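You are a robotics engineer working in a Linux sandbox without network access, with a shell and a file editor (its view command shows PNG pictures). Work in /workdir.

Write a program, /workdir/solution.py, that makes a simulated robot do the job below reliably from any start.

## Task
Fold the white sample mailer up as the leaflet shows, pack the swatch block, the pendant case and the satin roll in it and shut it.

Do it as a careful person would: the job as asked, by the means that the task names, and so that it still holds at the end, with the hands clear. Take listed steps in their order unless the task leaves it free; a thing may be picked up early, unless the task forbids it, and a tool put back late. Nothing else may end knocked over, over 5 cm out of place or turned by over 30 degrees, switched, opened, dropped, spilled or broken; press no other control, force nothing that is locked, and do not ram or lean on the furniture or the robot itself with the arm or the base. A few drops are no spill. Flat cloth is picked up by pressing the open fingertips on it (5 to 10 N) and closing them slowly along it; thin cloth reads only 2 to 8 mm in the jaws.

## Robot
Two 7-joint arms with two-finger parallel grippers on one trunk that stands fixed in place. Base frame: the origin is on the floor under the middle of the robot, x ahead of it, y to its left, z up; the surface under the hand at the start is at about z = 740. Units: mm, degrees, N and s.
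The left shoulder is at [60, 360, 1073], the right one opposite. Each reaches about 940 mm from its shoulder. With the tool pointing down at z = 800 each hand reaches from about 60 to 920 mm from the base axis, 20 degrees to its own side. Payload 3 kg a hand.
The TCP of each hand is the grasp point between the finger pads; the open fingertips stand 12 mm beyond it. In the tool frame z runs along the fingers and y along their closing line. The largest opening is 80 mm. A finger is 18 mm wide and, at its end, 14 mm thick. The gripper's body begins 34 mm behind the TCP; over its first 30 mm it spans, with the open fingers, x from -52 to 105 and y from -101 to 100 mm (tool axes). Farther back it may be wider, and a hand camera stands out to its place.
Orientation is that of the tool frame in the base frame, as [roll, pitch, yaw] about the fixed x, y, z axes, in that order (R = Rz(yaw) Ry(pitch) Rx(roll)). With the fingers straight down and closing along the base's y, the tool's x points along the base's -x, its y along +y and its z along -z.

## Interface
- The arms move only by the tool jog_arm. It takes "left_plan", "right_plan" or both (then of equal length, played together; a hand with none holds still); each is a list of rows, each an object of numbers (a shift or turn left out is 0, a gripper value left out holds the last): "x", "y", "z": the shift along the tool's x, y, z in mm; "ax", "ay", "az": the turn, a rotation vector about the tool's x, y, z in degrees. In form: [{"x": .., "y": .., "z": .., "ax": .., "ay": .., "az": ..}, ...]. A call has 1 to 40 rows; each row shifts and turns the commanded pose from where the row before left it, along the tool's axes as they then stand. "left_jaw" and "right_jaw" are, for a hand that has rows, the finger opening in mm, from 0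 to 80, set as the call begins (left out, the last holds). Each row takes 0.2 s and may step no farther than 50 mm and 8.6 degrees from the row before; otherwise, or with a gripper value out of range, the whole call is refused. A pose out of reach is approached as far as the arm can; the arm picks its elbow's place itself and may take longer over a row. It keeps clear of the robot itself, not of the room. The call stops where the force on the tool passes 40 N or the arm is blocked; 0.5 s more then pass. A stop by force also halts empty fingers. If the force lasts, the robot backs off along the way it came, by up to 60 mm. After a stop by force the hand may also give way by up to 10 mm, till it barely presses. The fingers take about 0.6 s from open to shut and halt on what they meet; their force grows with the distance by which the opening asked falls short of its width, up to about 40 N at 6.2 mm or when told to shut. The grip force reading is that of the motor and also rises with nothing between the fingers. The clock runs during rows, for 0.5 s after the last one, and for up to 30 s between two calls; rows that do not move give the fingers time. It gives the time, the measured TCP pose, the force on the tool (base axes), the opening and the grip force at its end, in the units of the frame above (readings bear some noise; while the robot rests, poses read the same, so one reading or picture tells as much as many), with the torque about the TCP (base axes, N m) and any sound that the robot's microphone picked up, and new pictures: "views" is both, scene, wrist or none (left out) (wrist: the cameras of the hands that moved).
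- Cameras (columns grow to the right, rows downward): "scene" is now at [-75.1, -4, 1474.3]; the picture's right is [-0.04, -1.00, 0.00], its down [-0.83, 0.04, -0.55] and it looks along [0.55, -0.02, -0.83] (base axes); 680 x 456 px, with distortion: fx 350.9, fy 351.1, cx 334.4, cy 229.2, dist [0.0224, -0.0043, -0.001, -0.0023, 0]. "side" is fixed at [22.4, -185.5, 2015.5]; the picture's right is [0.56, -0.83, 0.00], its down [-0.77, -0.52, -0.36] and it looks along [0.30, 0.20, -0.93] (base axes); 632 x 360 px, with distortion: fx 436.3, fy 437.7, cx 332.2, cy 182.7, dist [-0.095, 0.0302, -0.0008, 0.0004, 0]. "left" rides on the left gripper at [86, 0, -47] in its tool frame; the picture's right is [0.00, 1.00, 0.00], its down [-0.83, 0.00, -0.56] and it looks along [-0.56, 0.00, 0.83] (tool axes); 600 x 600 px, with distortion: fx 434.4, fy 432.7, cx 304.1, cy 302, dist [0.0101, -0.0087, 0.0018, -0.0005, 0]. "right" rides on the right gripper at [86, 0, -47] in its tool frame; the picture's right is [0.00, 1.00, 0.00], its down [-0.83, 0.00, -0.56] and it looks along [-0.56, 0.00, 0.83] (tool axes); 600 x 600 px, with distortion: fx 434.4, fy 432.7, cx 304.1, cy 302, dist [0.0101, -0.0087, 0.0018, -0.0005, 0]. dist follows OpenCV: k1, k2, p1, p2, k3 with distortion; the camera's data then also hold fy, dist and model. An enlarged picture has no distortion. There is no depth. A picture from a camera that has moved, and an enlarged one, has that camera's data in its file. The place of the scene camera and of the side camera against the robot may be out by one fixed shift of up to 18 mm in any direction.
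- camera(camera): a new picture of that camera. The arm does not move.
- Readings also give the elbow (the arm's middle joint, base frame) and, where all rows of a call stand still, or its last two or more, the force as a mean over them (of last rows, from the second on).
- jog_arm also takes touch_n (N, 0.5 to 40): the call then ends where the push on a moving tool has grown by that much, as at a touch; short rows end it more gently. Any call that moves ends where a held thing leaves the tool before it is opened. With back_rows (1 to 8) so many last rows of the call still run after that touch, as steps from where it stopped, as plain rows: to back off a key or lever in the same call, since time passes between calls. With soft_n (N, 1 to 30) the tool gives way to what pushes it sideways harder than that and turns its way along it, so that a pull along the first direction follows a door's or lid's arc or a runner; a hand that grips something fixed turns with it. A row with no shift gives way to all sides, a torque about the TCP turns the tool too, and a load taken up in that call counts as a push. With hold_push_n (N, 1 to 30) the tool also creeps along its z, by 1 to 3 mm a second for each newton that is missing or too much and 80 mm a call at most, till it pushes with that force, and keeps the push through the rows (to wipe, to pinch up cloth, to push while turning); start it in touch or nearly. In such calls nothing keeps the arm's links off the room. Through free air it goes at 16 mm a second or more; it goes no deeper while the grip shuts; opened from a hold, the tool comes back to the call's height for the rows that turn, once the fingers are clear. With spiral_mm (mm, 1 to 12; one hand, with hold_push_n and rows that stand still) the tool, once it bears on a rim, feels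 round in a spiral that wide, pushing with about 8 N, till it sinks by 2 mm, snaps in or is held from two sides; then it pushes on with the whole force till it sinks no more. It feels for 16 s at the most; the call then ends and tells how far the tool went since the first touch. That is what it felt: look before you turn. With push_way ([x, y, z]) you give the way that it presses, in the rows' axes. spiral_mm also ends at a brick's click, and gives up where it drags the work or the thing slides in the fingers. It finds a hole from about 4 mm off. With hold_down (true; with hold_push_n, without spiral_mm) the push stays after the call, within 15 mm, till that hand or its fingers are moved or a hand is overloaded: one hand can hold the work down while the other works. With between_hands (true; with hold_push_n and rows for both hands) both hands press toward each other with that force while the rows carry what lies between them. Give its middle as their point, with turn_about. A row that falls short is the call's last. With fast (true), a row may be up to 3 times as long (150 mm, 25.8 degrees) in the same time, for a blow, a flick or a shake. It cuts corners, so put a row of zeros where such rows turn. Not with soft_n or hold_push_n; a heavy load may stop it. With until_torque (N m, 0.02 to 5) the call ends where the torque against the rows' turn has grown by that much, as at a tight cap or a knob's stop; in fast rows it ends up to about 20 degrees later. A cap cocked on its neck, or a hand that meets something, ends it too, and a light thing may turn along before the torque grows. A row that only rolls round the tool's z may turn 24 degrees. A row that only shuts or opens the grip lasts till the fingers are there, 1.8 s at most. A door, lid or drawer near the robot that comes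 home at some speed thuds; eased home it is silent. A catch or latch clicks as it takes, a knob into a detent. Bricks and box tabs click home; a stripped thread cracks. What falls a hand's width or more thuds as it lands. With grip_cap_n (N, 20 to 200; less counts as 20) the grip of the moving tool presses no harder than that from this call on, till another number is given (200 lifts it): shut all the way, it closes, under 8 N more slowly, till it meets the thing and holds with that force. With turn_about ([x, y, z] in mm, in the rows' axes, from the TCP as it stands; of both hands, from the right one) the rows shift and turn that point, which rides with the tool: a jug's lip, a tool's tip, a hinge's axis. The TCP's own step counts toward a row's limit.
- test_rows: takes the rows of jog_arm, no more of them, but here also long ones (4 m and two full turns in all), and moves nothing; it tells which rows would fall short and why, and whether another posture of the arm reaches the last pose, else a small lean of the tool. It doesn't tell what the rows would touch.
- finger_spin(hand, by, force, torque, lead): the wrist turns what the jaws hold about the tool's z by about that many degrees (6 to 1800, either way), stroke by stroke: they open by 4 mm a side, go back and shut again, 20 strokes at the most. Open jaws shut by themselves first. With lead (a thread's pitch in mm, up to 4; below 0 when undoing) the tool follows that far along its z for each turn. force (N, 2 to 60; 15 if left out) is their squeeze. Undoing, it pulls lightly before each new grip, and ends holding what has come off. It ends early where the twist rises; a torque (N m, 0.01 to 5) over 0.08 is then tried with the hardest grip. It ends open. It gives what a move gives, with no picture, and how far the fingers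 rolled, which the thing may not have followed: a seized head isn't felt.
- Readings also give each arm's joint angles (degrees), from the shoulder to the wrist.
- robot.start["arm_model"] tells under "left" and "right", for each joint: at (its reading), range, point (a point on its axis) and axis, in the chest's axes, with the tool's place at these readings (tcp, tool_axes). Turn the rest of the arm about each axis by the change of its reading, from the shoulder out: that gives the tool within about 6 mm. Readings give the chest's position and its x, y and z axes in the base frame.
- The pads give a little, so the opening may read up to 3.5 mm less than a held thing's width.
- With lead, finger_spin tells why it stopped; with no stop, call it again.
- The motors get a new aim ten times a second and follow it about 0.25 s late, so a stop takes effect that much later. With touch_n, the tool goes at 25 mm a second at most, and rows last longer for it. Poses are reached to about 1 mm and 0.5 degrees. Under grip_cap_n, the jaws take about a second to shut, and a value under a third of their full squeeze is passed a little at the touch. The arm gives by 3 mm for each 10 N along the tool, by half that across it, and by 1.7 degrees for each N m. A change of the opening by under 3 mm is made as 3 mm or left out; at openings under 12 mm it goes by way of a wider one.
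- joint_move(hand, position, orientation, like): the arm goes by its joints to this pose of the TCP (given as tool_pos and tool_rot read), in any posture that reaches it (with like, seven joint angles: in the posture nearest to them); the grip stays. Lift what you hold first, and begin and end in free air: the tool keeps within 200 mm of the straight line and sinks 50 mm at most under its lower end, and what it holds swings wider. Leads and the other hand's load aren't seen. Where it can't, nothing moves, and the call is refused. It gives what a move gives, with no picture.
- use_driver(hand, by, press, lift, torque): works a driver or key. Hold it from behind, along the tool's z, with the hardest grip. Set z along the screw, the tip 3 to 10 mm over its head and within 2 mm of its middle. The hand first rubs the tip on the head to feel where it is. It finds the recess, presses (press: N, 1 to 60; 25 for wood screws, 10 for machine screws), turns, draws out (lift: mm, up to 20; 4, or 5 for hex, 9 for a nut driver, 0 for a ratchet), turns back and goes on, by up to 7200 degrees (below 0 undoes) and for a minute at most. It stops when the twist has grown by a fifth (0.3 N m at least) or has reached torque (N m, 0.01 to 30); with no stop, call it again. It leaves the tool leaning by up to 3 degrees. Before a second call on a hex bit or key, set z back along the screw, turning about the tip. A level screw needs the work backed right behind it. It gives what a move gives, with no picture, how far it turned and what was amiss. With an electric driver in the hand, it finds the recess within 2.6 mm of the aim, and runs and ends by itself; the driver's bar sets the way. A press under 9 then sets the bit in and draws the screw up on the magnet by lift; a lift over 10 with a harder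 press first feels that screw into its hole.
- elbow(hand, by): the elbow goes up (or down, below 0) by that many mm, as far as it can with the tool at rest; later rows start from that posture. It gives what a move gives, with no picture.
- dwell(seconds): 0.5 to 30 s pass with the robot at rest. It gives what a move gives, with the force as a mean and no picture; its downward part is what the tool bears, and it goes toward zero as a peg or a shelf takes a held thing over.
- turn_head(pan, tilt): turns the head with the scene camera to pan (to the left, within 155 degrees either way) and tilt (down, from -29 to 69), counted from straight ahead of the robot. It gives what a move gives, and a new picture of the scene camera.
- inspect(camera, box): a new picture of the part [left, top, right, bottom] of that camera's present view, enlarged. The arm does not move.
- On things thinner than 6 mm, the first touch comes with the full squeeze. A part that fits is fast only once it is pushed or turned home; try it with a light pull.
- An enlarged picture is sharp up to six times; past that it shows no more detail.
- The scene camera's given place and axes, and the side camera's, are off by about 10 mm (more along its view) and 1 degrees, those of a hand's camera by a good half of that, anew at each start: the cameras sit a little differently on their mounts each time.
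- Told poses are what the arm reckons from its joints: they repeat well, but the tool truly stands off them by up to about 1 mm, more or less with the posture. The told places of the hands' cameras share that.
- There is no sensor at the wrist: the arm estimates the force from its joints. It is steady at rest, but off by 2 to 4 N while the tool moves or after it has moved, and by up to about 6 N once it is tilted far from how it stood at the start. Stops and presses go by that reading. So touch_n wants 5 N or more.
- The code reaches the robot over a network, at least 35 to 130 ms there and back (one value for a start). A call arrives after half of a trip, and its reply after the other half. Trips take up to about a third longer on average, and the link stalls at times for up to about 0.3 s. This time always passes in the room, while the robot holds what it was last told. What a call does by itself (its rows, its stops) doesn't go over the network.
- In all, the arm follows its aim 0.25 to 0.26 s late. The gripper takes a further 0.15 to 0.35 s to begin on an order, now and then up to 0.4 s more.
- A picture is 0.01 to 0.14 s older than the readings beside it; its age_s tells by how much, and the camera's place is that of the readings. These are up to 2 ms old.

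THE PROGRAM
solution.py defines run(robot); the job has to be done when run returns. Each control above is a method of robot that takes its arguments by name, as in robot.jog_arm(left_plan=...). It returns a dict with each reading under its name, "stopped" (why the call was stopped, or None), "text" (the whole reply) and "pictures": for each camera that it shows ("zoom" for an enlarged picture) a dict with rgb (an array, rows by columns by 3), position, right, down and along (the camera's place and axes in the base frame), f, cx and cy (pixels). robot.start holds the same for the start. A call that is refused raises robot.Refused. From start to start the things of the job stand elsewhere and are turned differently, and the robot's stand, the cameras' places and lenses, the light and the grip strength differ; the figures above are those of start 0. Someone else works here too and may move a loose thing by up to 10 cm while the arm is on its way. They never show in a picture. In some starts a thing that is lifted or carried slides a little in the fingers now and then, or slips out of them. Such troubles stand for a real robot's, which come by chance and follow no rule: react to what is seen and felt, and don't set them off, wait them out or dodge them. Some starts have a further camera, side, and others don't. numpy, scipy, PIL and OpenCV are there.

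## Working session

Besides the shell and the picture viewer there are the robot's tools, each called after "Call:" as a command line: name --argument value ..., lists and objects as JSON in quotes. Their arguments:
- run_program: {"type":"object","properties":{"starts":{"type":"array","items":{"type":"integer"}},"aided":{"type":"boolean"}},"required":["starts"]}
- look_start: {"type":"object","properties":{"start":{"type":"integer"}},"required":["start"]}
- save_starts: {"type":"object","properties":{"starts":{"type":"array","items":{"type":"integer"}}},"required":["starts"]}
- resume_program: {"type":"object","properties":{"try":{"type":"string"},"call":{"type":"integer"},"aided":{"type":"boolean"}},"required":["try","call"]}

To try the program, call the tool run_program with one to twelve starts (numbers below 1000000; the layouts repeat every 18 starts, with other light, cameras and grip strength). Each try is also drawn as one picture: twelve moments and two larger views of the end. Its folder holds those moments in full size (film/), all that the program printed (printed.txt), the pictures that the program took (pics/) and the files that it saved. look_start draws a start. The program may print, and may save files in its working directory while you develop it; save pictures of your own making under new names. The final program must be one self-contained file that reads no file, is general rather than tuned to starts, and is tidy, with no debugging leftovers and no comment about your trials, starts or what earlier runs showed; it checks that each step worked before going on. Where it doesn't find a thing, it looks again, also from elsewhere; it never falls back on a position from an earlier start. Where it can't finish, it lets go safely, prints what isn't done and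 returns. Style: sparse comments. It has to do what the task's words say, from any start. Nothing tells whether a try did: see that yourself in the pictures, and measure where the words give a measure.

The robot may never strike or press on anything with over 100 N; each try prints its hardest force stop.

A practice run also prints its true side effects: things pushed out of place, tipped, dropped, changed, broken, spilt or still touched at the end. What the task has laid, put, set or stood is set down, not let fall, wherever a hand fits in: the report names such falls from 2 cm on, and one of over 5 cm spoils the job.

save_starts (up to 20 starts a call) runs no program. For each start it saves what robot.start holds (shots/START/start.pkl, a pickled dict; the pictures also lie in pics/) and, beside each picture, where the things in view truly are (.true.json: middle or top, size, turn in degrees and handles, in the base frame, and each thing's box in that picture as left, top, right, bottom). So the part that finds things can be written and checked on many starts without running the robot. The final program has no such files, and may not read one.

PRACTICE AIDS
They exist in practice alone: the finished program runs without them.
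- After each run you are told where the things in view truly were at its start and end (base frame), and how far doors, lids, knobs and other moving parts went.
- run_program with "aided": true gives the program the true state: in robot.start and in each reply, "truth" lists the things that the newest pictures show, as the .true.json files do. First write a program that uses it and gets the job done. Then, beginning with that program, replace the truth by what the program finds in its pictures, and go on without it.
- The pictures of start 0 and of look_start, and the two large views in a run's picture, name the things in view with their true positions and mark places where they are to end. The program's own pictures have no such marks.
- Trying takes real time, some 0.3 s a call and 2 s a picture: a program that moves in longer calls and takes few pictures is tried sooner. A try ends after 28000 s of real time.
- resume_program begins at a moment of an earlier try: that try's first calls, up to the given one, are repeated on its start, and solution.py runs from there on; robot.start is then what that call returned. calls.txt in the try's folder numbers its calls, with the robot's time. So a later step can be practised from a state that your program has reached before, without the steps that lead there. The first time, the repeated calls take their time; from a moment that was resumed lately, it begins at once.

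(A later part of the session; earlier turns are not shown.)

Call:
run_program --starts '[2,4,0,7]' --aided true

```text
start 2: the program ran to its end; ended at 536 s after 291 calls; force stops 1, the hardest at 50 N; side effects: none; picture: runs/110_start2/film.png
truly, at the start (base frame, mm): white sample mailer middle [439.0, 222.0, 741.0], turned -123.0 degrees; swatch block middle [436.0, -219.0, 758.0], turned -139.0 degrees; white sample mailer inside top [442.0, 220.0, 743.0], turned -123.0 degrees; pendant case middle [384.0, -152.0, 758.0], turned -146.0 degrees; satin roll middle [332.0, -85.0, 758.0], turned -142.0 degrees; mailing box lid middle [744.0, -187.0, 900.0], turned to 25.8 degrees (shut 0.0, open 125.0); white sample mailer left back ear middle [594.0, 285.0, 741.0], turned to 0.0 degrees (shut 90.0, open 0.0); white sample mailer left outer wall middle [511.0, 336.0, 741.0], turned to 0.0 degrees (shut 90.0, open 0.0); white sample mailer left wall top middle [528.0, 361.0, 741.0], turned to 0.0 degrees (shut 90.0, open 0.0); white sample mailer left inner wall middle [543.0, 386.0, 741.0], turned to 0.0 degrees (shut 90.0, open 0.0); white sample mailer back wall middle [521.0, 169.0, 741.0], turned to -0.0 degrees (shut 90.0, open 0.0); white sample mailer left lid wing middle [668.0, 214.0, 741.0], turned to 0.0 degrees (shut 90.0, open 0.0); mailing box middle [741.0, -187.0, 781.0], turned -83.0 degrees; white sample mailer left front ear middle [431.0, 390.0, 741.0], turned to -0.0 degrees (shut 90.0, open 0.0); white sample mailer lid middle [602.0, 117.0, 741.0], turned to 0.0 degrees (shut 90.0, open 0.0); white sample mailer front wall middle [356.0, 275.0, 741.0], turned to 0.0 degrees (shut 90.0, open 0.0)
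truly, at the end (base frame, mm): white sample mailer middle [472.0, 334.0, 741.0], turned -95.0 degrees; swatch block middle [436.0, -219.0, 758.0], turned -139.0 degrees; white sample mailer inside top [476.0, 334.0, 743.0], turned -95.0 degrees; pendant case middle [384.0, -152.0, 758.0], turned -146.0 degrees; satin roll middle [332.0, -85.0, 758.0], turned -142.0 degrees; white sample mailer left lid wing middle [573.0, 443.0, 865.0], turned to -0.0 degrees (shut 90.0, open 0.0); white sample mailer left wall top middle [480.0, 439.0, 794.0], turned to 93.6 degrees (shut 90.0, open 0.0); white sample mailer tuck flap middle [588.0, 325.0, 951.0], turned to -1.0 degrees (shut 90.0, open 0.0); white sample mailer left front ear middle [441.0, 442.0, 767.0], turned to 89.6 degrees (shut 90.0, open 0.0); white sample mailer left outer wall middle [481.0, 443.0, 768.0], turned to 89.5 degrees (shut 90.0, open 0.0); white sample mailer left inner wall middle [480.0, 435.0, 768.0], turned to 85.6 degrees (shut 90.0, open 0.0); white sample mailer left back ear middle [520.0, 436.0, 767.0], turned to 89.6 degrees (shut 90.0, open 0.0); white sample mailer lid middle [563.0, 327.0, 862.0], turned to -15.1 degrees (shut 90.0, open 0.0); white sample mailer front wall middle [400.0, 340.0, 768.0], turned to 89.3 degrees (shut 90.0, open 0.0); white sample mailer back wall middle [543.0, 328.0, 768.0], turned to 89.3 degrees (shut 90.0, open 0.0)
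truly, parts that move: mailing box lid turns from 0 (shut) to 125 (open) degrees: 25.8 at the start, 25.8 to 25.8 on the way, 25.8 at the end; white sample mailer left back ear turns from 90 (shut) to 0 (open) degrees: 0 at the start, -1.1 to 170.9 on the way, 89.6 at the end; white sample mailer left outer wall turns from 90 (shut) to 0 (open) degrees: 0 at the start, 0 to 90.5 on the way, 89.5 at the end; white sample mailer left wall top turns from 90 (shut) to 0 (open) degrees: 0 at the start, 0 to 98.8 on the way, 93.6 at the end; white sample mailer left inner wall turns from 90 (shut) to 0 (open) degrees: 0 at the start, 0 to 110.1 on the way, 85.6 at the end; white sample mailer back wall turns from 90 (shut) to 0 (open) degrees: -0 at the start, -0 to 133 on the way, 89.3 at the end; white sample mailer left lid wing turns from 90 (shut) to 0 (open) degrees: 0 at the start, 0 to 0.1 on the way, -0 at the end; white sample mailer left front ear turns from 90 (shut) to 0 (open) degrees: -0 at the start, -3.7 to 168.4 on the way, 89.6 at the end
Backing out: a place is out of reach
While letting go: stopped in row 1 (left hand): the force on the tool passed its limit at 50 N (the readings are from after the stop); the commanded pose is now the measured one
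While letting go: a place is out of reach
While parking: a place is out of reach
The mailer is folded, packed and shut.

start 4: the program ran to its end; ended at 544 s after 294 calls; force stops 1, the hardest at 40 N; side effects: none; picture: runs/110_start4/film.png
truly, at the start (base frame, mm): white sample mailer middle [510.0, 163.0, 741.0], turned -108.0 degrees; swatch block middle [496.0, -192.0, 758.0], turned 135.0 degrees; white sample mailer inside top [514.0, 162.0, 743.0], turned -108.0 degrees; pendant case middle [559.0, -135.0, 758.0], turned 128.0 degrees; satin roll middle [622.0, -78.0, 758.0], turned 132.0 degrees; sample board middle [559.0, -135.0, 744.0], turned 132.0 degrees; white sample mailer left outer wall middle [551.0, 292.0, 741.0], turned to 0.0 degrees (shut 90.0, open 0.0); white sample mailer left wall top middle [560.0, 321.0, 741.0], turned to 0.0 degrees (shut 90.0, open 0.0); white sample mailer left inner wall middle [569.0, 349.0, 741.0], turned to 0.0 degrees (shut 90.0, open 0.0); white sample mailer left front ear middle [459.0, 323.0, 741.0], turned to -0.0 degrees (shut 90.0, open 0.0); white sample mailer left back ear middle [644.0, 265.0, 741.0], turned to 0.0 degrees (shut 90.0, open 0.0); white sample mailer right lid wing middle [663.0, -7.0, 741.0], turned to 0.0 degrees (shut 90.0, open 0.0); white sample mailer front wall middle [417.0, 193.0, 741.0], turned to 0.0 degrees (shut 90.0, open 0.0); white sample mailer right back ear middle [561.0, 4.0, 741.0], turned to 0.0 degrees (shut 90.0, open 0.0); white sample mailer back wall middle [604.0, 134.0, 741.0], turned to -0.0 degrees (shut 90.0, open 0.0); mailing box lid middle [945.0, -183.0, 900.0], turned to 25.8 degrees (shut 0.0, open 125.0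)
truly, at the end (base frame, mm): white sample mailer middle [501.0, 282.0, 741.0], turned -93.0 degrees; swatch block middle [497.0, -193.0, 758.0], turned 135.0 degrees; white sample mailer inside top [505.0, 282.0, 743.0], turned -93.0 degrees; pendant case middle [560.0, -136.0, 758.0], turned 128.0 degrees; satin roll middle [624.0, -79.0, 758.0], turned 132.0 degrees; white sample mailer left lid wing middle [603.0, 394.0, 863.0], turned to 0.0 degrees (shut 90.0, open 0.0); white sample mailer left wall top middle [506.0, 387.0, 794.0], turned to 92.8 degrees (shut 90.0, open 0.0); white sample mailer left front ear middle [466.0, 389.0, 767.0], turned to 89.6 degrees (shut 90.0, open 0.0); white sample mailer left outer wall middle [506.0, 391.0, 768.0], turned to 89.5 degrees (shut 90.0, open 0.0); white sample mailer left inner wall middle [506.0, 383.0, 768.0], turned to 86.4 degrees (shut 90.0, open 0.0); white sample mailer left back ear middle [546.0, 385.0, 767.0], turned to 89.6 degrees (shut 90.0, open 0.0); white sample mailer tuck flap middle [628.0, 276.0, 948.0], turned to -0.9 degrees (shut 90.0, open 0.0); white sample mailer lid middle [596.0, 277.0, 860.0], turned to -18.8 degrees (shut 90.0, open 0.0); white sample mailer front wall middle [429.0, 286.0, 768.0], turned to 89.3 degrees (shut 90.0, open 0.0)
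truly, parts that move: white sample mailer left outer wall turns from 90 (shut) to 0 (open) degrees: 0 at the start, 0 to 90.5 on the way, 89.5 at the end; white sample mailer left wall top turns from 90 (shut) to 0 (open) degrees: 0 at the start, 0 to 99.5 on the way, 92.8 at the end; white sample mailer left inner wall turns from 90 (shut) to 0 (open) degrees: 0 at the start, 0 to 107.5 on the way, 86.4 at the end; white sample mailer left front ear turns from 90 (shut) to 0 (open) degrees: -0 at the start, -1.2 to 165.4 on the way, 89.6 at the end; white sample mailer left back ear turns from 90 (shut) to 0 (open) degrees: 0 at the start, -0.8 to 171.5 on the way, 89.6 at the end; white sample mailer right lid wing turns from 90 (shut) to 0 (open) degrees: 0 at the start, 0 to 0.1 on the way, 0 at the end; white sample mailer front wall turns from 90 (shut) to 0 (open) degrees: 0 at the start, 0 to 135.3 on the way, 89.3 at the end; white sample mailer right back ear turns from 90 (shut) to 0 (open) degrees: 0 at the start, -0.8 to 172 on the way, 89.6 at the end
The mailer is folded, packed and shut.

start 0: the program ran to its end; ended at 591 s after 317 calls; force stops 1, the hardest at 40 N; side effects: none; picture: runs/110_start0/film.png
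truly, at the start (base frame, mm): white sample mailer middle [375.0, 82.0, 741.0], turned -62.0 degrees; swatch block middle [543.0, -210.0, 758.0], turned -82.0 degrees; white sample mailer inside top [378.0, 83.0, 743.0], turned -62.0 degrees; pendant case middle [458.0, -217.0, 758.0], turned -89.0 degrees; satin roll middle [373.0, -224.0, 758.0], turned -85.0 degrees; white sample mailer back wall middle [461.0, 127.0, 741.0], turned to -0.0 degrees (shut 90.0, open 0.0); white sample mailer right back ear middle [524.0, 6.0, 741.0], turned to 0.0 degrees (shut 90.0, open 0.0); white sample mailer right outer wall middle [438.0, -38.0, 741.0], turned to 0.0 degrees (shut 90.0, open 0.0); white sample mailer right lid wing middle [604.0, 71.0, 741.0], turned to 0.0 degrees (shut 90.0, open 0.0); white sample mailer lid middle [546.0, 172.0, 741.0], turned to 0.0 degrees (shut 90.0, open 0.0); white sample mailer right wall top middle [452.0, -64.0, 741.0], turned to 0.0 degrees (shut 90.0, open 0.0); white sample mailer right inner wall middle [465.0, -90.0, 741.0], turned to 0.0 degrees (shut 90.0, open 0.0); sample board middle [458.0, -217.0, 744.0], turned -85.0 degrees; white sample mailer front wall middle [288.0, 36.0, 741.0], turned to 0.0 degrees (shut 90.0, open 0.0); white sample mailer left back ear middle [396.0, 248.0, 741.0], turned to 0.0 degrees (shut 90.0, open 0.0); white sample mailer right front ear middle [353.0, -85.0, 741.0], turned to -0.0 degrees (shut 90.0, open 0.0)
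truly, at the end (base frame, mm): white sample mailer middle [477.0, 205.0, 741.0], turned -96.0 degrees; swatch block middle [543.0, -210.0, 758.0], turned -82.0 degrees; white sample mailer inside top [481.0, 205.0, 743.0], turned -96.0 degrees; pendant case middle [458.0, -217.0, 758.0], turned -89.0 degrees; satin roll middle [373.0, -224.0, 758.0], turned -85.0 degrees; white sample mailer left lid wing middle [578.0, 311.0, 866.0], turned to 0.1 degrees (shut 90.0, open 0.0); white sample mailer left wall top middle [489.0, 310.0, 794.0], turned to 92.5 degrees (shut 90.0, open 0.0); white sample mailer left front ear middle [449.0, 314.0, 767.0], turned to 89.6 degrees (shut 90.0, open 0.0); white sample mailer left outer wall middle [489.0, 313.0, 768.0], turned to 89.5 degrees (shut 90.0, open 0.0); white sample mailer left inner wall middle [488.0, 306.0, 768.0], turned to 86.7 degrees (shut 90.0, open 0.0); orange t-shirt middle [570.0, 818.0, 776.0], its own corners (two of the hem, then the upper outer ends) [[575.0, 739.0, 745.0], [567.0, 811.0, 745.0], [669.0, 868.0, 745.0], [494.0, 763.0, 745.0]], the middle of its top edge [593.0, 902.0, 749.0], 20% lying open
truly, parts that move: white sample mailer back wall turns from 90 (shut) to 0 (open) degrees: -0 at the start, -0 to 130.5 on the way, 89.3 at the end; white sample mailer right back ear turns from 90 (shut) to 0 (open) degrees: 0 at the start, -0.7 to 170 on the way, 89.6 at the end; white sample mailer right outer wall turns from 90 (shut) to 0 (open) degrees: 0 at the start, -0.1 to 90.6 on the way, 89.5 at the end; white sample mailer right lid wing turns from 90 (shut) to 0 (open) degrees: 0 at the start, 0 to 0 on the way, 0 at the end; white sample mailer lid turns from 90 (shut) to 0 (open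) degrees: 0 at the start, -30.1 to 24.3 on the way, -12.5 at the end; white sample mailer right wall top turns from 90 (shut) to 0 (open) degrees: 0 at the start, 0 to 99.5 on the way, 92.5 at the end; white sample mailer right inner wall turns from 90 (shut) to 0 (open) degrees: 0 at the start, 0 to 106.9 on the way, 86.8 at the end; white sample mailer front wall turns from 90 (shut) to 0 (open) degrees: 0 at the start, 0 to 136 on the way, 89.4 at the end
The mailer is folded, packed and shut.

start 7: the program ran to its end; ended at 655 s after 350 calls; force stops 2, the hardest at 42 N; side effects: none; picture: runs/110_start7/film.png
truly, at the start (base frame, mm): white sample mailer middle [420.0, 278.0, 741.0], turned -95.0 degrees; swatch block middle [334.0, -51.0, 758.0], turned 41.0 degrees; white sample mailer inside top [424.0, 278.0, 743.0], turned -95.0 degrees; pendant case middle [387.0, -118.0, 758.0], turned 34.0 degrees; satin roll middle [440.0, -185.0, 758.0], turned 38.0 degrees; sample board middle [387.0, -118.0, 744.0], turned 38.0 degrees; mailing box lid middle [762.0, -216.0, 900.0], turned to 25.8 degrees (shut 0.0, open 125.0); white sample mailer back wall middle [518.0, 270.0, 741.0], turned to -0.0 degrees (shut 90.0, open 0.0); white sample mailer left outer wall middle [431.0, 413.0, 741.0], turned to 0.0 degrees (shut 90.0, open 0.0); white sample mailer front wall middle [323.0, 286.0, 741.0], turned to 0.0 degrees (shut 90.0, open 0.0); white sample mailer left back ear middle [528.0, 407.0, 741.0], turned to 0.0 degrees (shut 90.0, open 0.0); white sample mailer right outer wall middle [409.0, 144.0, 741.0], turned to 0.0 degrees (shut 90.0, open 0.0); mailing box middle [763.0, -214.0, 781.0], turned 166.0 degrees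; white sample mailer left wall top middle [434.0, 442.0, 741.0], turned to 0.0 degrees (shut 90.0, open 0.0); white sample mailer right inner wall middle [404.0, 84.0, 741.0], turned to 0.0 degrees (shut 90.0, open 0.0); white sample mailer right back ear middle [505.0, 134.0, 741.0], turned to 0.0 degrees (shut 90.0, open 0.0)
truly, at the end (base frame, mm): white sample mailer middle [468.0, 301.0, 741.0], turned -104.0 degrees; swatch block middle [334.0, -51.0, 758.0], turned 41.0 degrees; white sample mailer inside top [472.0, 300.0, 743.0], turned -104.0 degrees; pendant case middle [387.0, -118.0, 758.0], turned 34.0 degrees; satin roll middle [440.0, -185.0, 758.0], turned 38.0 degrees; white sample mailer left lid wing middle [589.0, 390.0, 864.0], turned to -0.3 degrees (shut 90.0, open 0.0); white sample mailer left wall top middle [495.0, 402.0, 794.0], turned to 93.8 degrees (shut 90.0, open 0.0); white sample mailer left front ear middle [456.0, 412.0, 767.0], turned to 89.6 degrees (shut 90.0, open 0.0); white sample mailer left outer wall middle [495.0, 406.0, 768.0], turned to 89.5 degrees (shut 90.0, open 0.0); white sample mailer left inner wall middle [494.0, 399.0, 768.0], turned to 85.4 degrees (shut 90.0, open 0.0); white sample mailer tuck flap middle [588.0, 270.0, 949.0], turned to -0.9 degrees (shut 90.0, open 0.0); white sample mailer left back ear middle [533.0, 392.0, 767.0], turned to 89.6 degrees (shut 90.0, open 0.0); white sample mailer front wall middle [399.0, 318.0, 768.0], turned to 89.3 degrees (shut 90.0, open 0.0); white sample mailer lid middle [559.0, 277.0, 861.0], turned to -18.0 degrees (shut 90.0, open 0.0)
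truly, parts that move: mailing box lid turns from 0 (shut) to 125 (open) degrees: 25.8 at the start, 25.8 to 25.8 on the way, 25.8 at the end; white sample mailer back wall turns from 90 (shut) to 0 (open) degrees: -0 at the start, -0 to 134.6 on the way, 89.7 at the end; white sample mailer left outer wall turns from 90 (shut) to 0 (open) degrees: 0 at the start, 0 to 90.5 on the way, 89.5 at the end; white sample mailer front wall turns from 90 (shut) to 0 (open) degrees: 0 at the start, 0 to 136 on the way, 89.3 at the end; white sample mailer left back ear turns from 90 (shut) to 0 (open) degrees: 0 at the start, -0.9 to 170.9 on the way, 89.6 at the end; white sample mailer right outer wall turns from 90 (shut) to 0 (open) degrees: 0 at the start, -0.1 to 90.6 on the way, 89.5 at the end; white sample mailer left wall top turns from 90 (shut) to 0 (open) degrees: 0 at the start, 0 to 99.5 on the way, 93.8 at the end; white sample mailer right inner wall turns from 90 (shut) to 0 (open) degrees: 0 at the start, 0 to 107.5 on the way, 86.5 at the end
Backing out: a place is out of reach
While letting go: stopped in row 1 (left hand): the force on the tool passed its limit at 42 N (the readings are from after the stop); the commanded pose is now the measured one
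While letting go: a place is out of reach
While parking: a place is out of reach
The mailer is folded, packed and shut.
```

```bash
cd /workdir; W=400 fin/lg 4 'PRINT|STOP|SHORT|REFUSED|EDGE|HEARD|SEAT' | sed 's/the force on the tool.*/force/; s/the held thing left.*/held/'
```

```text
== runs/110_start0 317 591.4 s joint_move
110 EDGE -0.7
215 EDGE -0.5
220 EDGE -0.5
234 STOP stopped in row 2 (left hand): force
240 HEARD click, click
242 SEAT 16.4/100.9/17.6 15.1/101.9/17.3 9.6/103.7/17.4 10.1/103.5/17.8 9.4/104.1/17.3 9.4/103.4/16.3 9.6/103.7/16.1 15.6/102.7/10.0 15.6/102.4/9.9
278 EDGE 0.1
283 EDGE -0.8
300 HEARD click, click
303 SEAT 16.4/102.4/18.1 15.1/103.2/18.0 9.1/105.7/17.8 9.9/105.3/17.6 9.1/105.9/17.3 9.4/106.1/16.5 9.4/106.5/16.2 15.3/104.6/9.3 15.3/104.4/9.2
317 PRINT The mailer is folded, packed and shut.
== runs/110_start2 290 535.6 s joint_move
82 EDGE 0.6
188 EDGE -1.6
193 EDGE -0.1
207 HEARD click, click
213 SEAT 16.9/101.2/17.9 15.1/102.0/17.9 9.4/104.7/17.1 9.8/104.3/17.0 9.2/104.9/16.8 9.4/104.6/16.6 9.4/105.2/16.2 15.4/104.3/9.9 15.4/104.0/9.8
216 SHORT ['right hand out of reach, approached as far as the arm can: row 2 (row 2: the arm would meet the other arm; short by 35.0 mm and 0.0 degrees)']
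216 PRINT Backing out: a place is out of reach
217 STOP stopped in row 1 (left hand): force
217 PRINT While letting go: stopped in row 1 (left hand): force
218 SHORT ['right hand out of reach, approached as far as the arm can: row 2 (row 2: the arm would meet the other arm; short by 10.0 mm and 0.0 degrees)']
218 PRINT While letting go: a place is out of reach
219 SHORT ['right hand out of reach, approached as far as the arm can: row 1 (row 1: the arm would meet the other arm; short by 35.0 mm and 0.0 degrees)']
219 PRINT While parking: a place is out of reach
251 EDGE 1.1
256 EDGE -0.1
273 HEARD click, click
276 SEAT 17.6/101.4/17.7 15.1/102.6/17.7 9.2/105.7/17.8 9.8/105.2/17.6 9.2/106.1/17.3 9.2/106.0/16.6 9.4/106.3/16.4 15.4/105.4/9.1 15.4/105.8/9.1
284 REFUSED joint_move was refused: it found no way there; nothing moved right [ 380. -580. 1100.]
291 PRINT The mailer is folded, packed and shut.
== runs/110_start4 294 543.8 s joint_move
83 EDGE -0.2
188 EDGE -0.5
193 EDGE 0.2
205 STOP stopped in row 3 (left hand): force
212 HEARD click, click
215 SEAT 16.4/100.9/17.4 15.6/101.4/17.1 10.1/103.9/17.5 9.9/103.6/17.2 9.4/104.5/16.7 9.4/104.2/11.0 9.4/104.5/10.6 15.3/104.2/9.8 15.3/103.9/9.7
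251 EDGE 0.2
256 EDGE -0.9
278 HEARD click, click
281 SEAT 22.9/99.2/16.4 18.7/101.1/17.0 18.7/101.5/17.3 15.3/102.9/17.7 15.6/102.9/17.3 15.6/102.7/17.3 15.3/103.1/16.8 13.0/104.0/16.6 9.9/105.3/16.7 9.4/106.0/16.3 9.4/105.7/10.3 9.6/106.3/9.7 15.6/106.3/9.4 15.6/106.3/9.4
294 PRINT The mailer is folded, packed and shut.
== runs/110_start7 350 655.2 s joint_move
68 STOP stopped in row 3 (left hand): force
144 EDGE 1.5
249 EDGE -0.8
254 EDGE -0.2
271 HEARD click, click
274 SEAT 19.0/100.6/17.0 16.5/101.6/17.1 9.3/104.9/17.3 9.9/104.5/17.0 9.3/105.2/16.3 9.3/104.9/15.9 9.3/105.3/15.5 15.4/104.0/9.0 15.4/103.7/9.0
277 SHORT ['right hand out of reach, approached as far as the arm can: row 1 (row 1: the arm would meet the other arm; short by 13.0 mm and 0.0 degrees)']
277 PRINT Backing out: a place is out of reach
278 STOP stopped in row 1 (left hand): force
278 PRINT While letting go: stopped in row 1 (left hand): force
279 SHORT ['right hand out of reach, approached as far as the arm can: row 2 (row 2: the arm would meet the other arm; short by 10.0 mm and 0.0 degrees)']
279 PRINT While letting go: a place is out of reach
280 SHORT ['right hand out of reach, approached as far as the arm can: row 1 (row 1: the arm would meet the other arm; short by 41.0 mm and 0.0 degrees)']
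280 PRINT While parking: a place is out of reach
312 EDGE 1.3
317 EDGE -0.1
334 HEARD click, click
337 SEAT 19.4/101.4/17.3 16.7/102.8/17.5 9.3/106.3/18.1 9.9/105.9/17.9 9.3/106.6/17.2 9.3/106.7/15.9 9.3/106.9/14.9 15.4/106.5/9.9 15.4/106.5/9.8
350 PRINT The mailer is folded, packed and shut.
```

```bash
cd /workdir; grep -vE 'SEAT|EDGE|HEARD|SHORT' runs/110_start7/log.txt | awk '$1>=18' | cut -c1-150 | head -42;  grep -vE 'SEAT|EDGE|HEARD|SHORT' runs/110_start0/log.txt | awk '$1>=18' | cut -c1-150
```

```text
21 > raise_front
21 > pin_for_front left right
32 > fold_front left right
49 FIT left q0.99 [421. 278.] -95 mv [-0. -0.] err [0.3 1.3] 0.4 F 1/1
50 > pin_for_front left right
61 > fold_front left right
68 STOP stopped in row 3 (left hand): the force on the tool passed its limit at 40 N (the readings
80 FIT left q0.99 [427. 278.] -94 mv [-1.  5.] err [-0.1  1.5] 0.1 F 17/17
81 > pin_for_front left right
92 > fold_front left right
110 FIT left q0.96 [441. 277.] -93 mv [-0. 15.] err [0.6 1.1] 0.3 F 75/78
111 > raise_back
111 > carry 260 -15
126 FIT left q0.95 [460. 257.] -15 mv [ 0. -3.] err [ 1.2 -0.5] 0.1 F 78/78
127 > pin_for_back right
135 > fold_back left right
164 FIT left q0.90 [460. 257.] -15 mv [ 0. -2.] err [ 1.3 -0.8] -0.1 F 76/76 B 67/67 lid 0/-0
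165 > lock_right
165 > carry 296 -100
179 FIT left q0.95 [458. 296.] -100 mv [-0. -2.] err [0.7 0.9] -0.1 F 75/78 B 61/61 lid 1/-0
180 > pin_side right
190 FIT left q0.93 [458. 297.] -100 mv [-1.  0.] err [-0.8  1.1] -0.1 F 75/78 B 61/61 lid -0/-0 Lfe 1 Lbe -1
190 > fold_ears left
204 FIT left q0.91 [459. 296.] -100 mv [0. 0.] err [-0.4  1.5] -0.0 F 67/71 B 59/59 lid -0/-0 Lfe 86/86 Lbe 89
204 > pin_ears left
218   < pin_ears None ('l', [-97.0, 0.2, 51.3], 37.0)
224 FIT right q0.88 [458. 295.] -100 mv [ 1. -0.] err [1.1 1.1] -0.2 F 85/88 B 90/89 lid -34/-33 tuck -4/-1 Rfe 0 Rbe -1
224 > fold_ears right
238 FIT right q0.80 [458. 295.] -100 mv [-0.  0.] err [1.3 0.3] -0.5 lid -34/-34 tuck -4 Rfe 92/90 Rbe 89/88
238 > roll_side right
265   < roll_side None ('r', [98.0, -0.2, 15.6], 23.8)
265 > seat_side right 2
274   < seat_side None ('r', [103.7, 1.0, 9.0], 15.4)
277 PRINT Backing out: a place is out of reach
278 STOP stopped in row 1 (left hand): the force on the tool passed its limit at 42 N (the readings
278 PRINT While letting go: stopped in row 1 (left hand): the force on the tool passed its limit at 42 N (the readings are from after the stop); the c
279 PRINT While letting go: a place is out of reach
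280 PRINT While parking: a place is out of reach
287 FIT right q0.82 [466. 298.] -104 mv [-4.  7.] err [0.9 0.4] -0.1 lid -17/-18 tuck -4/-1
289 > lock_left
289 > clamp_side right
298   < clamp_side None ('r', [104.0, -51.2, 9.3], 9.1)
20 > raise_front
20 > pin_for_front left right
31 > fold_front left right
48 FIT left q0.99 [375.  83.] -61 mv [0. 2.] err [-1.1 -0.1] -0.4 F 6/4
49 > pin_for_front left right
60 > fold_front left right
77 FIT left q0.96 [389.  91.] -60 mv [-1. 16.] err [-1.6 -0.2] -0.2 F 77/77
78 > raise_back
78 > carry 100 -15
92 FIT left q0.96 [460.  98.] -15 mv [-0. -2.] err [-0.8  0.6] -0.5 F 77/77
93 > pin_for_back right
101 > fold_back left right
130 FIT left q0.89 [461.  96.] -16 mv [ 1. -1.] err [-0.9 -0.4] -0.6 F 75/76 B 64/65 lid -0/-1
131 > lock_right
131 > carry 200 -90
145 FIT left q0.89 [457. 199.] -90 mv [ 1. -3.] err [-0.  -0.5] -0.3 F 77/77 B 58/59 lid -0/-1
146 > pin_side right
156 FIT left q0.96 [457. 199.] -90 mv [-0. -0.] err [-0.3 -0.9] -0.3 F 77/77 B 58/59 lid -1/-1 Lfe -1 Lbe -1
156 > fold_ears left
170 FIT left q0.94 [457. 199.] -90 mv [1. 0.] err [-0.6 -0.7] -0.3 F 70/70 B 57/57 lid -1/-1 Lfe 87/86 Lbe 88
170 > pin_ears left
184   < pin_ears None ('l', [-94.5, -0.2, 51.3], 37.7)
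190 FIT right q0.91 [458. 199.] -90 mv [0. 0.] err [-0.6 -0.4] -0.4 F 83/87 B 88/88 lid -28/-28 Rfe 0 Rbe -1
190 > fold_ears right
204 FIT right q0.77 [458. 199.] -91 mv [-0.  1.] err [ 0.4 -0.8] 0.3 lid -32/-30 Rfe 89/88 Rbe 89/87
204 > roll_side right
231   < roll_side None ('r', [98.2, 0.3, 15.7], 23.9)
231 > seat_side right 2
234 STOP stopped in row 2 (left hand): the force on the tool passed its limit at 40 N (the readings
242   < seat_side None ('r', [102.4, 1.0, 9.9], 15.6)
246 > unpin_ears left
253 FIT right q0.81 [472. 203.] -96 mv [-4. 14.] err [-1.2 -0.9] 0.0 lid -17/-13
255 > lock_left
255 > clamp_side right
264   < clamp_side None ('r', [102.8, -51.4, 9.8], 9.4)
267 FIT left q0.86 [474. 205.] -97 mv [-2.  2.] err [ 0.3 -1.8] -0.6 lid -15/-13 Lfe 87 Lbe 89
267 > roll_side left
294   < roll_side None ('l', [-99.6, 7.8, 16.5], 23.4)
294 > seat_side left 4
303   < seat_side None ('l', [-104.4, 9.1, 9.2], 15.3)
315 FIT left q0.83 [476. 205.] -97 mv [-1.  2.] err [ 0. -1.] -0.6 lid -12/-12
317 PRINT The mailer is folded, packed and shut.
```

```bash
cd /workdir; ls; ls fin; wc -l fin/*.py; cat fin/mk
```

```text
__pycache__
dev
fin
pics
runs
shots
solution.py
start0
a_geom.py
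b_arm.py
c_see.py
d_item.py
e_rig.py
ed.py
f_fold.py
g_pack.py
h_job.py
lg
mk
t1.py
t10.py
t11.py
t12.py
t13.py
t14.py
t15.py
t2.py
t3.py
t4.py
t5.py
t6.py
t7.py
t8.py
t9.py
tv.py
x1.py
x_common.py
z_dev.py
   261 fin/a_geom.py
    88 fin/b_arm.py
   274 fin/c_see.py
   121 fin/d_item.py
   229 fin/e_rig.py
     4 fin/ed.py
   449 fin/f_fold.py
    73 fin/g_pack.py
   411 fin/h_job.py
     7 fin/t1.py
    11 fin/t10.py
    10 fin/t11.py
    10 fin/t12.py
    12 fin/t13.py
    17 fin/t14.py
     7 fin/t15.py
    19 fin/t2.py
    24 fin/t3.py
    30 fin/t4.py
    18 fin/t5.py
    20 fin/t6.py
    12 fin/t7.py
    44 fin/t8.py
    23 fin/t9.py
    43 fin/tv.py
    62 fin/x1.py
    46 fin/x_common.py
    93 fin/z_dev.py
  2418 total
#!/usr/bin/env python3
# mk final | mk [last=STEP] [run=DIR at=NAME[:k] first=STEP] [extra=file]
import sys,json,glob,pickle,py_compile
F='/workdir/fin/'; src=''.join(open(f).read() for f in sorted(glob.glob(F+'[a-h]_*.py')))
if sys.argv[1:]!=['final']:
    a=dict(x.split('=') for x in sys.argv[1:]); state=None; call=0; model=None
    if 'run' in a:
        name,_,k=a['at'].partition(':'); d=glob.glob('/workdir/runs/'+a['run']+'*')[0]
        L=[l.split(' ',2) for l in open(d+'/states.txt') if l.split(' ',2)[1]==name][int(k or 0)]
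        call=int(L[0]); state=json.loads(L[2]); a.setdefault('first',name if 'extra' not in a else None); print('resume',d.split('/')[-1],call)
        model=pickle.load(open('/workdir/shots/0/start.pkl','rb'))['arm_model']; model=json.loads(json.dumps(model,default=lambda x:x.tolist()))
    src+=open(F+'z_dev.py').read()+f"\nSTATE={state!r}\nCALL={call}\nMODEL={model!r}\nFIRST={a.get('first')!r}\nLAST={a.get('last')!r}\n"
    if 'extra' in a: src+=open(F+a['extra']).read()
open('/workdir/solution.py','w').write(src); py_compile.compile('/workdir/solution.py',doraise=True)
```

```bash
cd /workdir/fin; cat a_geom.py b_arm.py
```

```text
"""Folds the white sample mailer, packs the three samples in it and shuts it.

Lengths are in mm and angles in degrees. Most points are given in the mailer's frame:
u toward its right side, v toward its lid, w up from the table.
"""
import math
import re

import cv2
import numpy as np
from scipy.spatial.transform import Rotation

TABLE = 740.0
SAFE = TABLE + 300
U, V, W = np.eye(3)
TIP = (0, 0, 12)
CAMERA = (86, 0, -47)
STRETCHED_ELBOW = 56
HANDS = ('left', 'right')
SIDE = {'left': -1, 'right': 1}


class Trouble(Exception):
    """A step did not go as planned."""


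class OutOfReach(Trouble):
    pass


# ---------------------------------------------------------------- geometry

def vec(*values):
    return np.array(values, float)


def unit(v):
    v = np.asarray(v, float)
    return v / np.linalg.norm(v, axis=-1, keepdims=True)


def dot(a, b):
    return (a * b).sum(-1)


def cos(angle):
    return np.cos(np.radians(angle))


def sin(angle):
    return np.sin(np.radians(angle))


def wrap(angle, period=360):
    return (angle + period / 2) % period - period / 2


def turn(axis, angle):
    x, y, z = unit(axis)
    K = np.array([[0, -z, y], [z, 0, -x], [-y, x, 0]])
    a = math.radians(angle)
    return np.eye(3) + math.sin(a) * K + (1 - math.cos(a)) * K @ K


def axes(z, x):
    z = unit(z)
    x = unit(x - z * (x @ z))
    return np.column_stack([x, np.cross(z, x), z])


def down(heading, lean_u=0, lean_v=0):
    """Fingers down with the camera toward the heading; the hand leans toward +u and +v."""
    R = axes(-W, vec(cos(heading), sin(heading), 0))
    lean = math.hypot(lean_u, lean_v)
    return turn((-lean_v, lean_u, 0), lean) @ R if lean > 1e-6 else R


def leaning(heading, lean):
    """Fingers down, the hand leaning toward its camera."""
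    return down(heading, lean * cos(heading), lean * sin(heading))


def mirrored(side, heading, lean_out=0, lean_v=0):
    """Like down for the right side of the mailer, and its mirror image for the left."""
    return down(heading if side > 0 else 180 - heading, side * lean_out, lean_v)


def raised(pose, by):
    return pose[0] + by * W, pose[1]


class Frame:
    """A level frame on the table."""

    def __init__(self, centre, yaw):
        self.centre = vec(centre[0], centre[1], TABLE)
        self.yaw = yaw
        self.R = turn(W, yaw)

    def point(self, p):
        return self.centre + np.asarray(p, float) @ self.R.T

    def local(self, p):
        return (np.asarray(p, float) - self.centre) @ self.R

    def pose(self, p, R, tool_point=TIP):
        """The hand's pose that brings the tool point to p, with orientation R in this frame."""
        R = self.R @ R
        return self.point(p) - R @ np.asarray(tool_point, float), R

    def poser(self, R, tool_point=TIP):
        return lambda u, v, w: self.pose((u, v, w), R, tool_point)

    def bearing(self, p):
        u, v, _ = self.local(p)
        return math.degrees(math.atan2(v, u))


# ---------------------------------------------------------------- the mailer's shape

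def rectangle(u0, u1, v0, v1):
    return [(u0, v0), (u1, v0), (u1, v1), (u0, v1)]


def die_cut():
    """Name -> (parent, point on the crease, crease axis, outline) in the flat blank."""
    ear = [(104.7, 73.6), (167, 73.7), (171.3, 78), (171.3, 106), (146, 118.5), (104.7, 122)]
    wing = [(97.3, 257), (140.5, 241.5), (140.5, 185.5), (133, 168), (125, 153), (118, 141), (111, 133),
            (103, 128), (97.3, 127)]
    tuck = [(92, 263.5), (92, 290), (89.5, 300), (82, 307.5), (72, 310)]
    tuck += [(-u, v) for u, v in tuck[::-1]]
    panels = {
        'base': (None, (0, 0), U, rectangle(-108, 108, -71.5, 71.5)),
        'front': ('base', (0, -71.5), -U, rectangle(-104.7, 104.7, -123.5, -71.5)),
        'back': ('base', (0, 71.5), U, rectangle(-104.7, 104.7, 71.5, 124.3)),
        'lid': ('back', (0, 124.3), U, rectangle(-97.3, 97.3, 124.3, 263.5)),
        'tuck': ('lid', (0, 263.5), U, tuck),
    }
    for side, s in SIDE.items():
        for name, parent, u, outline in (
                ('front ear', 'front', 104.7, np.multiply(ear, (1, -1))),
                ('back ear', 'back', 104.7, ear),
                ('wing', 'lid', 97.3, wing),
                ('outer', 'base', 108, rectangle(108, 161, -72.7, 72.7)),
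                ('roof', side + ' outer', 161, rectangle(161, 168, -69, 69)),
                ('inner', side + ' roof', 168, [(168, -68.6), (218, -65.6), (218, 65.6), (168, 68.6)])):
            panels[side + ' ' + name] = (parent, (s * u, 0), -s * V, np.multiply(outline, (s, 1)))
    return panels


PANELS = die_cut()
NAMES = list(PANELS)
EARS = {side: [side + ' back ear', side + ' front ear'] for side in HANDS}
WALLS = {side: [f'{side} {part}' for part in ('outer', 'roof', 'inner')] for side in HANDS}
WINGS = ['left wing', 'right wing']


def flat_map():
    """Which panel lies at each half millimetre of the flat blank."""
    image = np.full((1000, 1000), 255, np.uint8)
    for i, name in enumerate(NAMES):
        corners = (np.array(PANELS[name][3], float) + (250, 150)) * 2 * 8
        cv2.fillPoly(image, [corners.round().astype(np.int32)], i, shift=3)
    return image


FLAT_MAP = flat_map()


def panel_at(uv):
    cells = np.clip(np.nan_to_num((uv + (250, 150)) * 2 + .5), 0, 999).astype(int)
    return FLAT_MAP[cells[..., 1], cells[..., 0]]


def along_outline(outline, spacing, margin):
    """Points along a polygon, with their outward normals."""
    corners = np.array(outline, float)
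    following = np.roll(corners, -1, 0)
    sense = np.sign((corners[:, 0] * following[:, 1] - corners[:, 1] * following[:, 0]).sum())
    points, normals = [], []
    for a, b in zip(corners, following):
        length, d = np.linalg.norm(b - a), unit(b - a)
        if length > 2 * margin:
            for t in np.linspace(margin, length - margin, int(length / spacing) + 2):
                points.append(a + t * d)
                normals.append(sense * vec(d[1], -d[0]))
    return np.array(points), np.array(normals)


def edge_samples():
    """Points on the panels' edges: place, outward normal, panel, and whether cut or a slot's rim."""
    rows = []
    for i, name in enumerate(NAMES):
        joined = [j for j, other in enumerate(NAMES) if other == PANELS[name][0] or PANELS[other][0] == name]
        for (u, v), normal in zip(*along_outline(PANELS[name][3], 6, 3)):
            notch = name == 'front' and abs(u) < 14 and v < -120
            tab = abs(u) > 217 and 20 < abs(v) < 56
            if not notch and not tab:
                rows.append((u, v, *normal, i, panel_at(vec(u, v) + 2 * normal) not in joined, False))
    for s in (-1, 1):
        for v in (-48, -41, -34, -27, 27, 34, 41, 48):
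            rows += [(s * 98.7, v, s, 0, 0, True, True), (s * 103.3, v, -s, 0, 0, True, True)]
    rows = np.array(rows, float)
    flat = np.zeros((len(rows), 1))
    return (np.hstack([rows[:, :2], flat + 1.5]), np.hstack([rows[:, 2:4], flat]),
            rows[:, 4].astype(int), rows[:, 5] > 0, rows[:, 6] > 0)


EDGE_POINT, EDGE_NORMAL, EDGE_PANEL, EDGE_CUT, EDGE_SLOT = edge_samples()


class Mailer(Frame):
    """The mailer's place on the table and the angle of each crease."""

    def __init__(self, centre, yaw, folds=None):
        super().__init__(centre, yaw)
        self.folds = dict.fromkeys(NAMES, 0.0) | (folds or {})

    def moved(self, centre, yaw):
        return Mailer(centre, yaw, self.folds)

    def folded(self, folds):
        return Mailer(self.centre, self.yaw, self.folds | folds)

    def panels(self):
        """Rotation and shift that carry each panel from the flat blank into the base frame."""
        places = {None: (self.R, self.centre)}
        for name, (parent, crease, axis, _) in PANELS.items():
            R, t = places[parent]
            fold, crease = turn(axis, self.folds[name]), vec(*crease, 1.5)
            places[name] = R @ fold, R @ (crease - fold @ crease) + t
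        return np.array([places[n][0] for n in NAMES]), np.array([places[n][1] for n in NAMES])

    def place(self, panel, points):
        R, t = self.panels()
        return np.einsum('nij,nj->ni', R[panel], points) + t[panel]

    def first_hit(self, eye, points, own):
        """How far along the way from the eye to each point a panel other than its own is met."""
        rays, nearest = points - eye, np.full(len(points), np.inf)
        for i, (R, t) in enumerate(zip(*self.panels())):
            start, way = (eye - t) @ R, rays @ R
            part = (1.5 - start[2]) / np.where(np.abs(way[:, 2]) < 1e-9, 1e-9, way[:, 2])
            hit = (panel_at(start[:2] + part[:, None] * way[:, :2]) == i) & (own != i) & (part > 0)
            nearest = np.where(hit, np.minimum(nearest, part), nearest)
        return nearest


def carried_by(name):
    """Indices of a panel and of all that hang on it."""
    found = [name]
    for other in NAMES:
        if PANELS[other][0] in found:
            found.append(other)
    return [NAMES.index(n) for n in found]


def panels_without(creases):
    return sorted(set(range(len(NAMES))).difference(*map(carried_by, creases)))


# ---------------------------------------------------------------- the arms' shape

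def hand_boxes(gap):
    """Boxes that enclose a hand, as corners in the tool frame; the fingers come first."""
    spans = []
    for s in (1, -1):
        spans += [((-10, 10), (s * gap / 2, s * (gap / 2 + 16)), (-8, 12)),
                  ((-11, 11), (s * gap / 2, s * (gap / 2 + 26)), (-35, -8))]
    spans += [((-28, 28), (-101, 101), (-110, -34)), ((74, 109), (-17, 17), (-83, -46)),
              ((28, 80), (-10, 10), (-90, -66)), ((-52, -28), (-20, 20), (-82, -43))]
    return [np.array([(x, y, z) for x in xs for y in ys for z in zs], float) for xs, ys, zs in spans]


def clearance(pose, gap, points):
    local = (points - pose[0]) @ pose[1]
    return min(np.linalg.norm(local - np.clip(local, box.min(0), box.max(0)), axis=1).min()
               for box in hand_boxes(gap))


class Arm:
    def __init__(self, hand, model, chest, chest_axes):
        chest, C = np.array(chest), np.array(chest_axes)
        self.hand = hand
        self.zero = np.radians(model['at'])
        self.limits = np.radians(model['range'])
        self.limits[3, 0] = np.radians(STRETCHED_ELBOW)
        self.points = np.array(model['point']) @ C + chest
        self.axes = unit(np.array(model['axis']) @ C)
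        self.tcp = np.array(model['tcp']) @ C + chest
        self.tool = Rotation.from_matrix((np.array(model['tool_axes']) @ C).T).as_matrix()
        self.shoulder = self.points[1]

    def forward(self, q):
        R, t, points, joint_axes = np.eye(3), np.zeros(3), [], []
        for point, axis, angle in zip(self.points, self.axes, np.degrees(q - self.zero)):
            points.append(R @ point + t)
            joint_axes.append(R @ axis)
            step = turn(axis, angle)
            R, t = R @ step, R @ (point - step @ point) + t
        return R @ self.tcp + t, R @ self.tool, np.array(points), np.array(joint_axes)

    def solve(self, pose, q, rounds=40):
        """Joint angles near q for the pose, and by how much they miss it."""
        low, high = self.limits.T
        for k in range(rounds):
            p, R, points, joint_axes = self.forward(q)
            error = np.r_[(pose[0] - p) / 300, Rotation.from_matrix(pose[1] @ R.T).as_rotvec()]
            J = np.vstack([np.cross(joint_axes, p - points).T / 300, joint_axes.T])
            inverse = J.T @ np.linalg.inv(J @ J.T + 1e-4 * np.eye(6))
            step = inverse @ error
            if k < rounds - 6:
                comfort = -2 * ((2 * q - low - high) / (high - low)) ** 7
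                comfort[2] -= q[2] / 2
                step += .15 * (np.eye(7) - inverse @ J) @ comfort
            size = np.abs(step).max()
            q = np.clip(q + step * min(1, .35 / max(size, 1e-9)), low, high)
            if size < 1e-3:
                break
        return q, 300 * np.linalg.norm(error[:3]) + 5 * np.degrees(np.linalg.norm(error[3:]))

    def posture(self, poses):
        """The best posture to begin these poses in, and the least room it leaves at the joints' ends."""
        best = (-np.inf, None)
        for roll in (-45, 80, -170):
            q, first, room = np.radians([20, 10, 0, 125, 0, 50, roll]), None, np.inf
            for pose in poses:
                q, miss = self.solve(pose, q)
                first = q if first is None else first
                room = min(room, np.degrees(np.abs(q[:, None] - self.limits).min()) - 3 * miss)
                if room < best[0]:
                    break
            if room > best[0]:
                best = (room, first)
        return best

    def spheres(self, q):
        """Centres and radii of spheres that enclose the links."""
        p, R, points, joint_axes = self.forward(q)
        elbow, wrist = points[3], points[5]
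        ahead = joint_axes[4] * np.sign(joint_axes[4] @ (wrist - elbow))
        aside = joint_axes[5] * SIDE[self.hand]
        links = [(points[0], points[2], 70), (points[2], elbow, 70), (elbow, wrist - 220 * ahead, 70),
                 (wrist - 200 * ahead + 60 * aside, wrist + 82 * aside, 45), (wrist, wrist + 82 * aside, 55),
                 (wrist, p - 207 * R[:, 2], 52), (p - 130 * R[:, 2], p - 245 * R[:, 2], 50)]
        return (np.vstack([np.linspace(a, b, 10) for a, b, _ in links]),
                np.repeat([r for _, _, r in links], 10))
```

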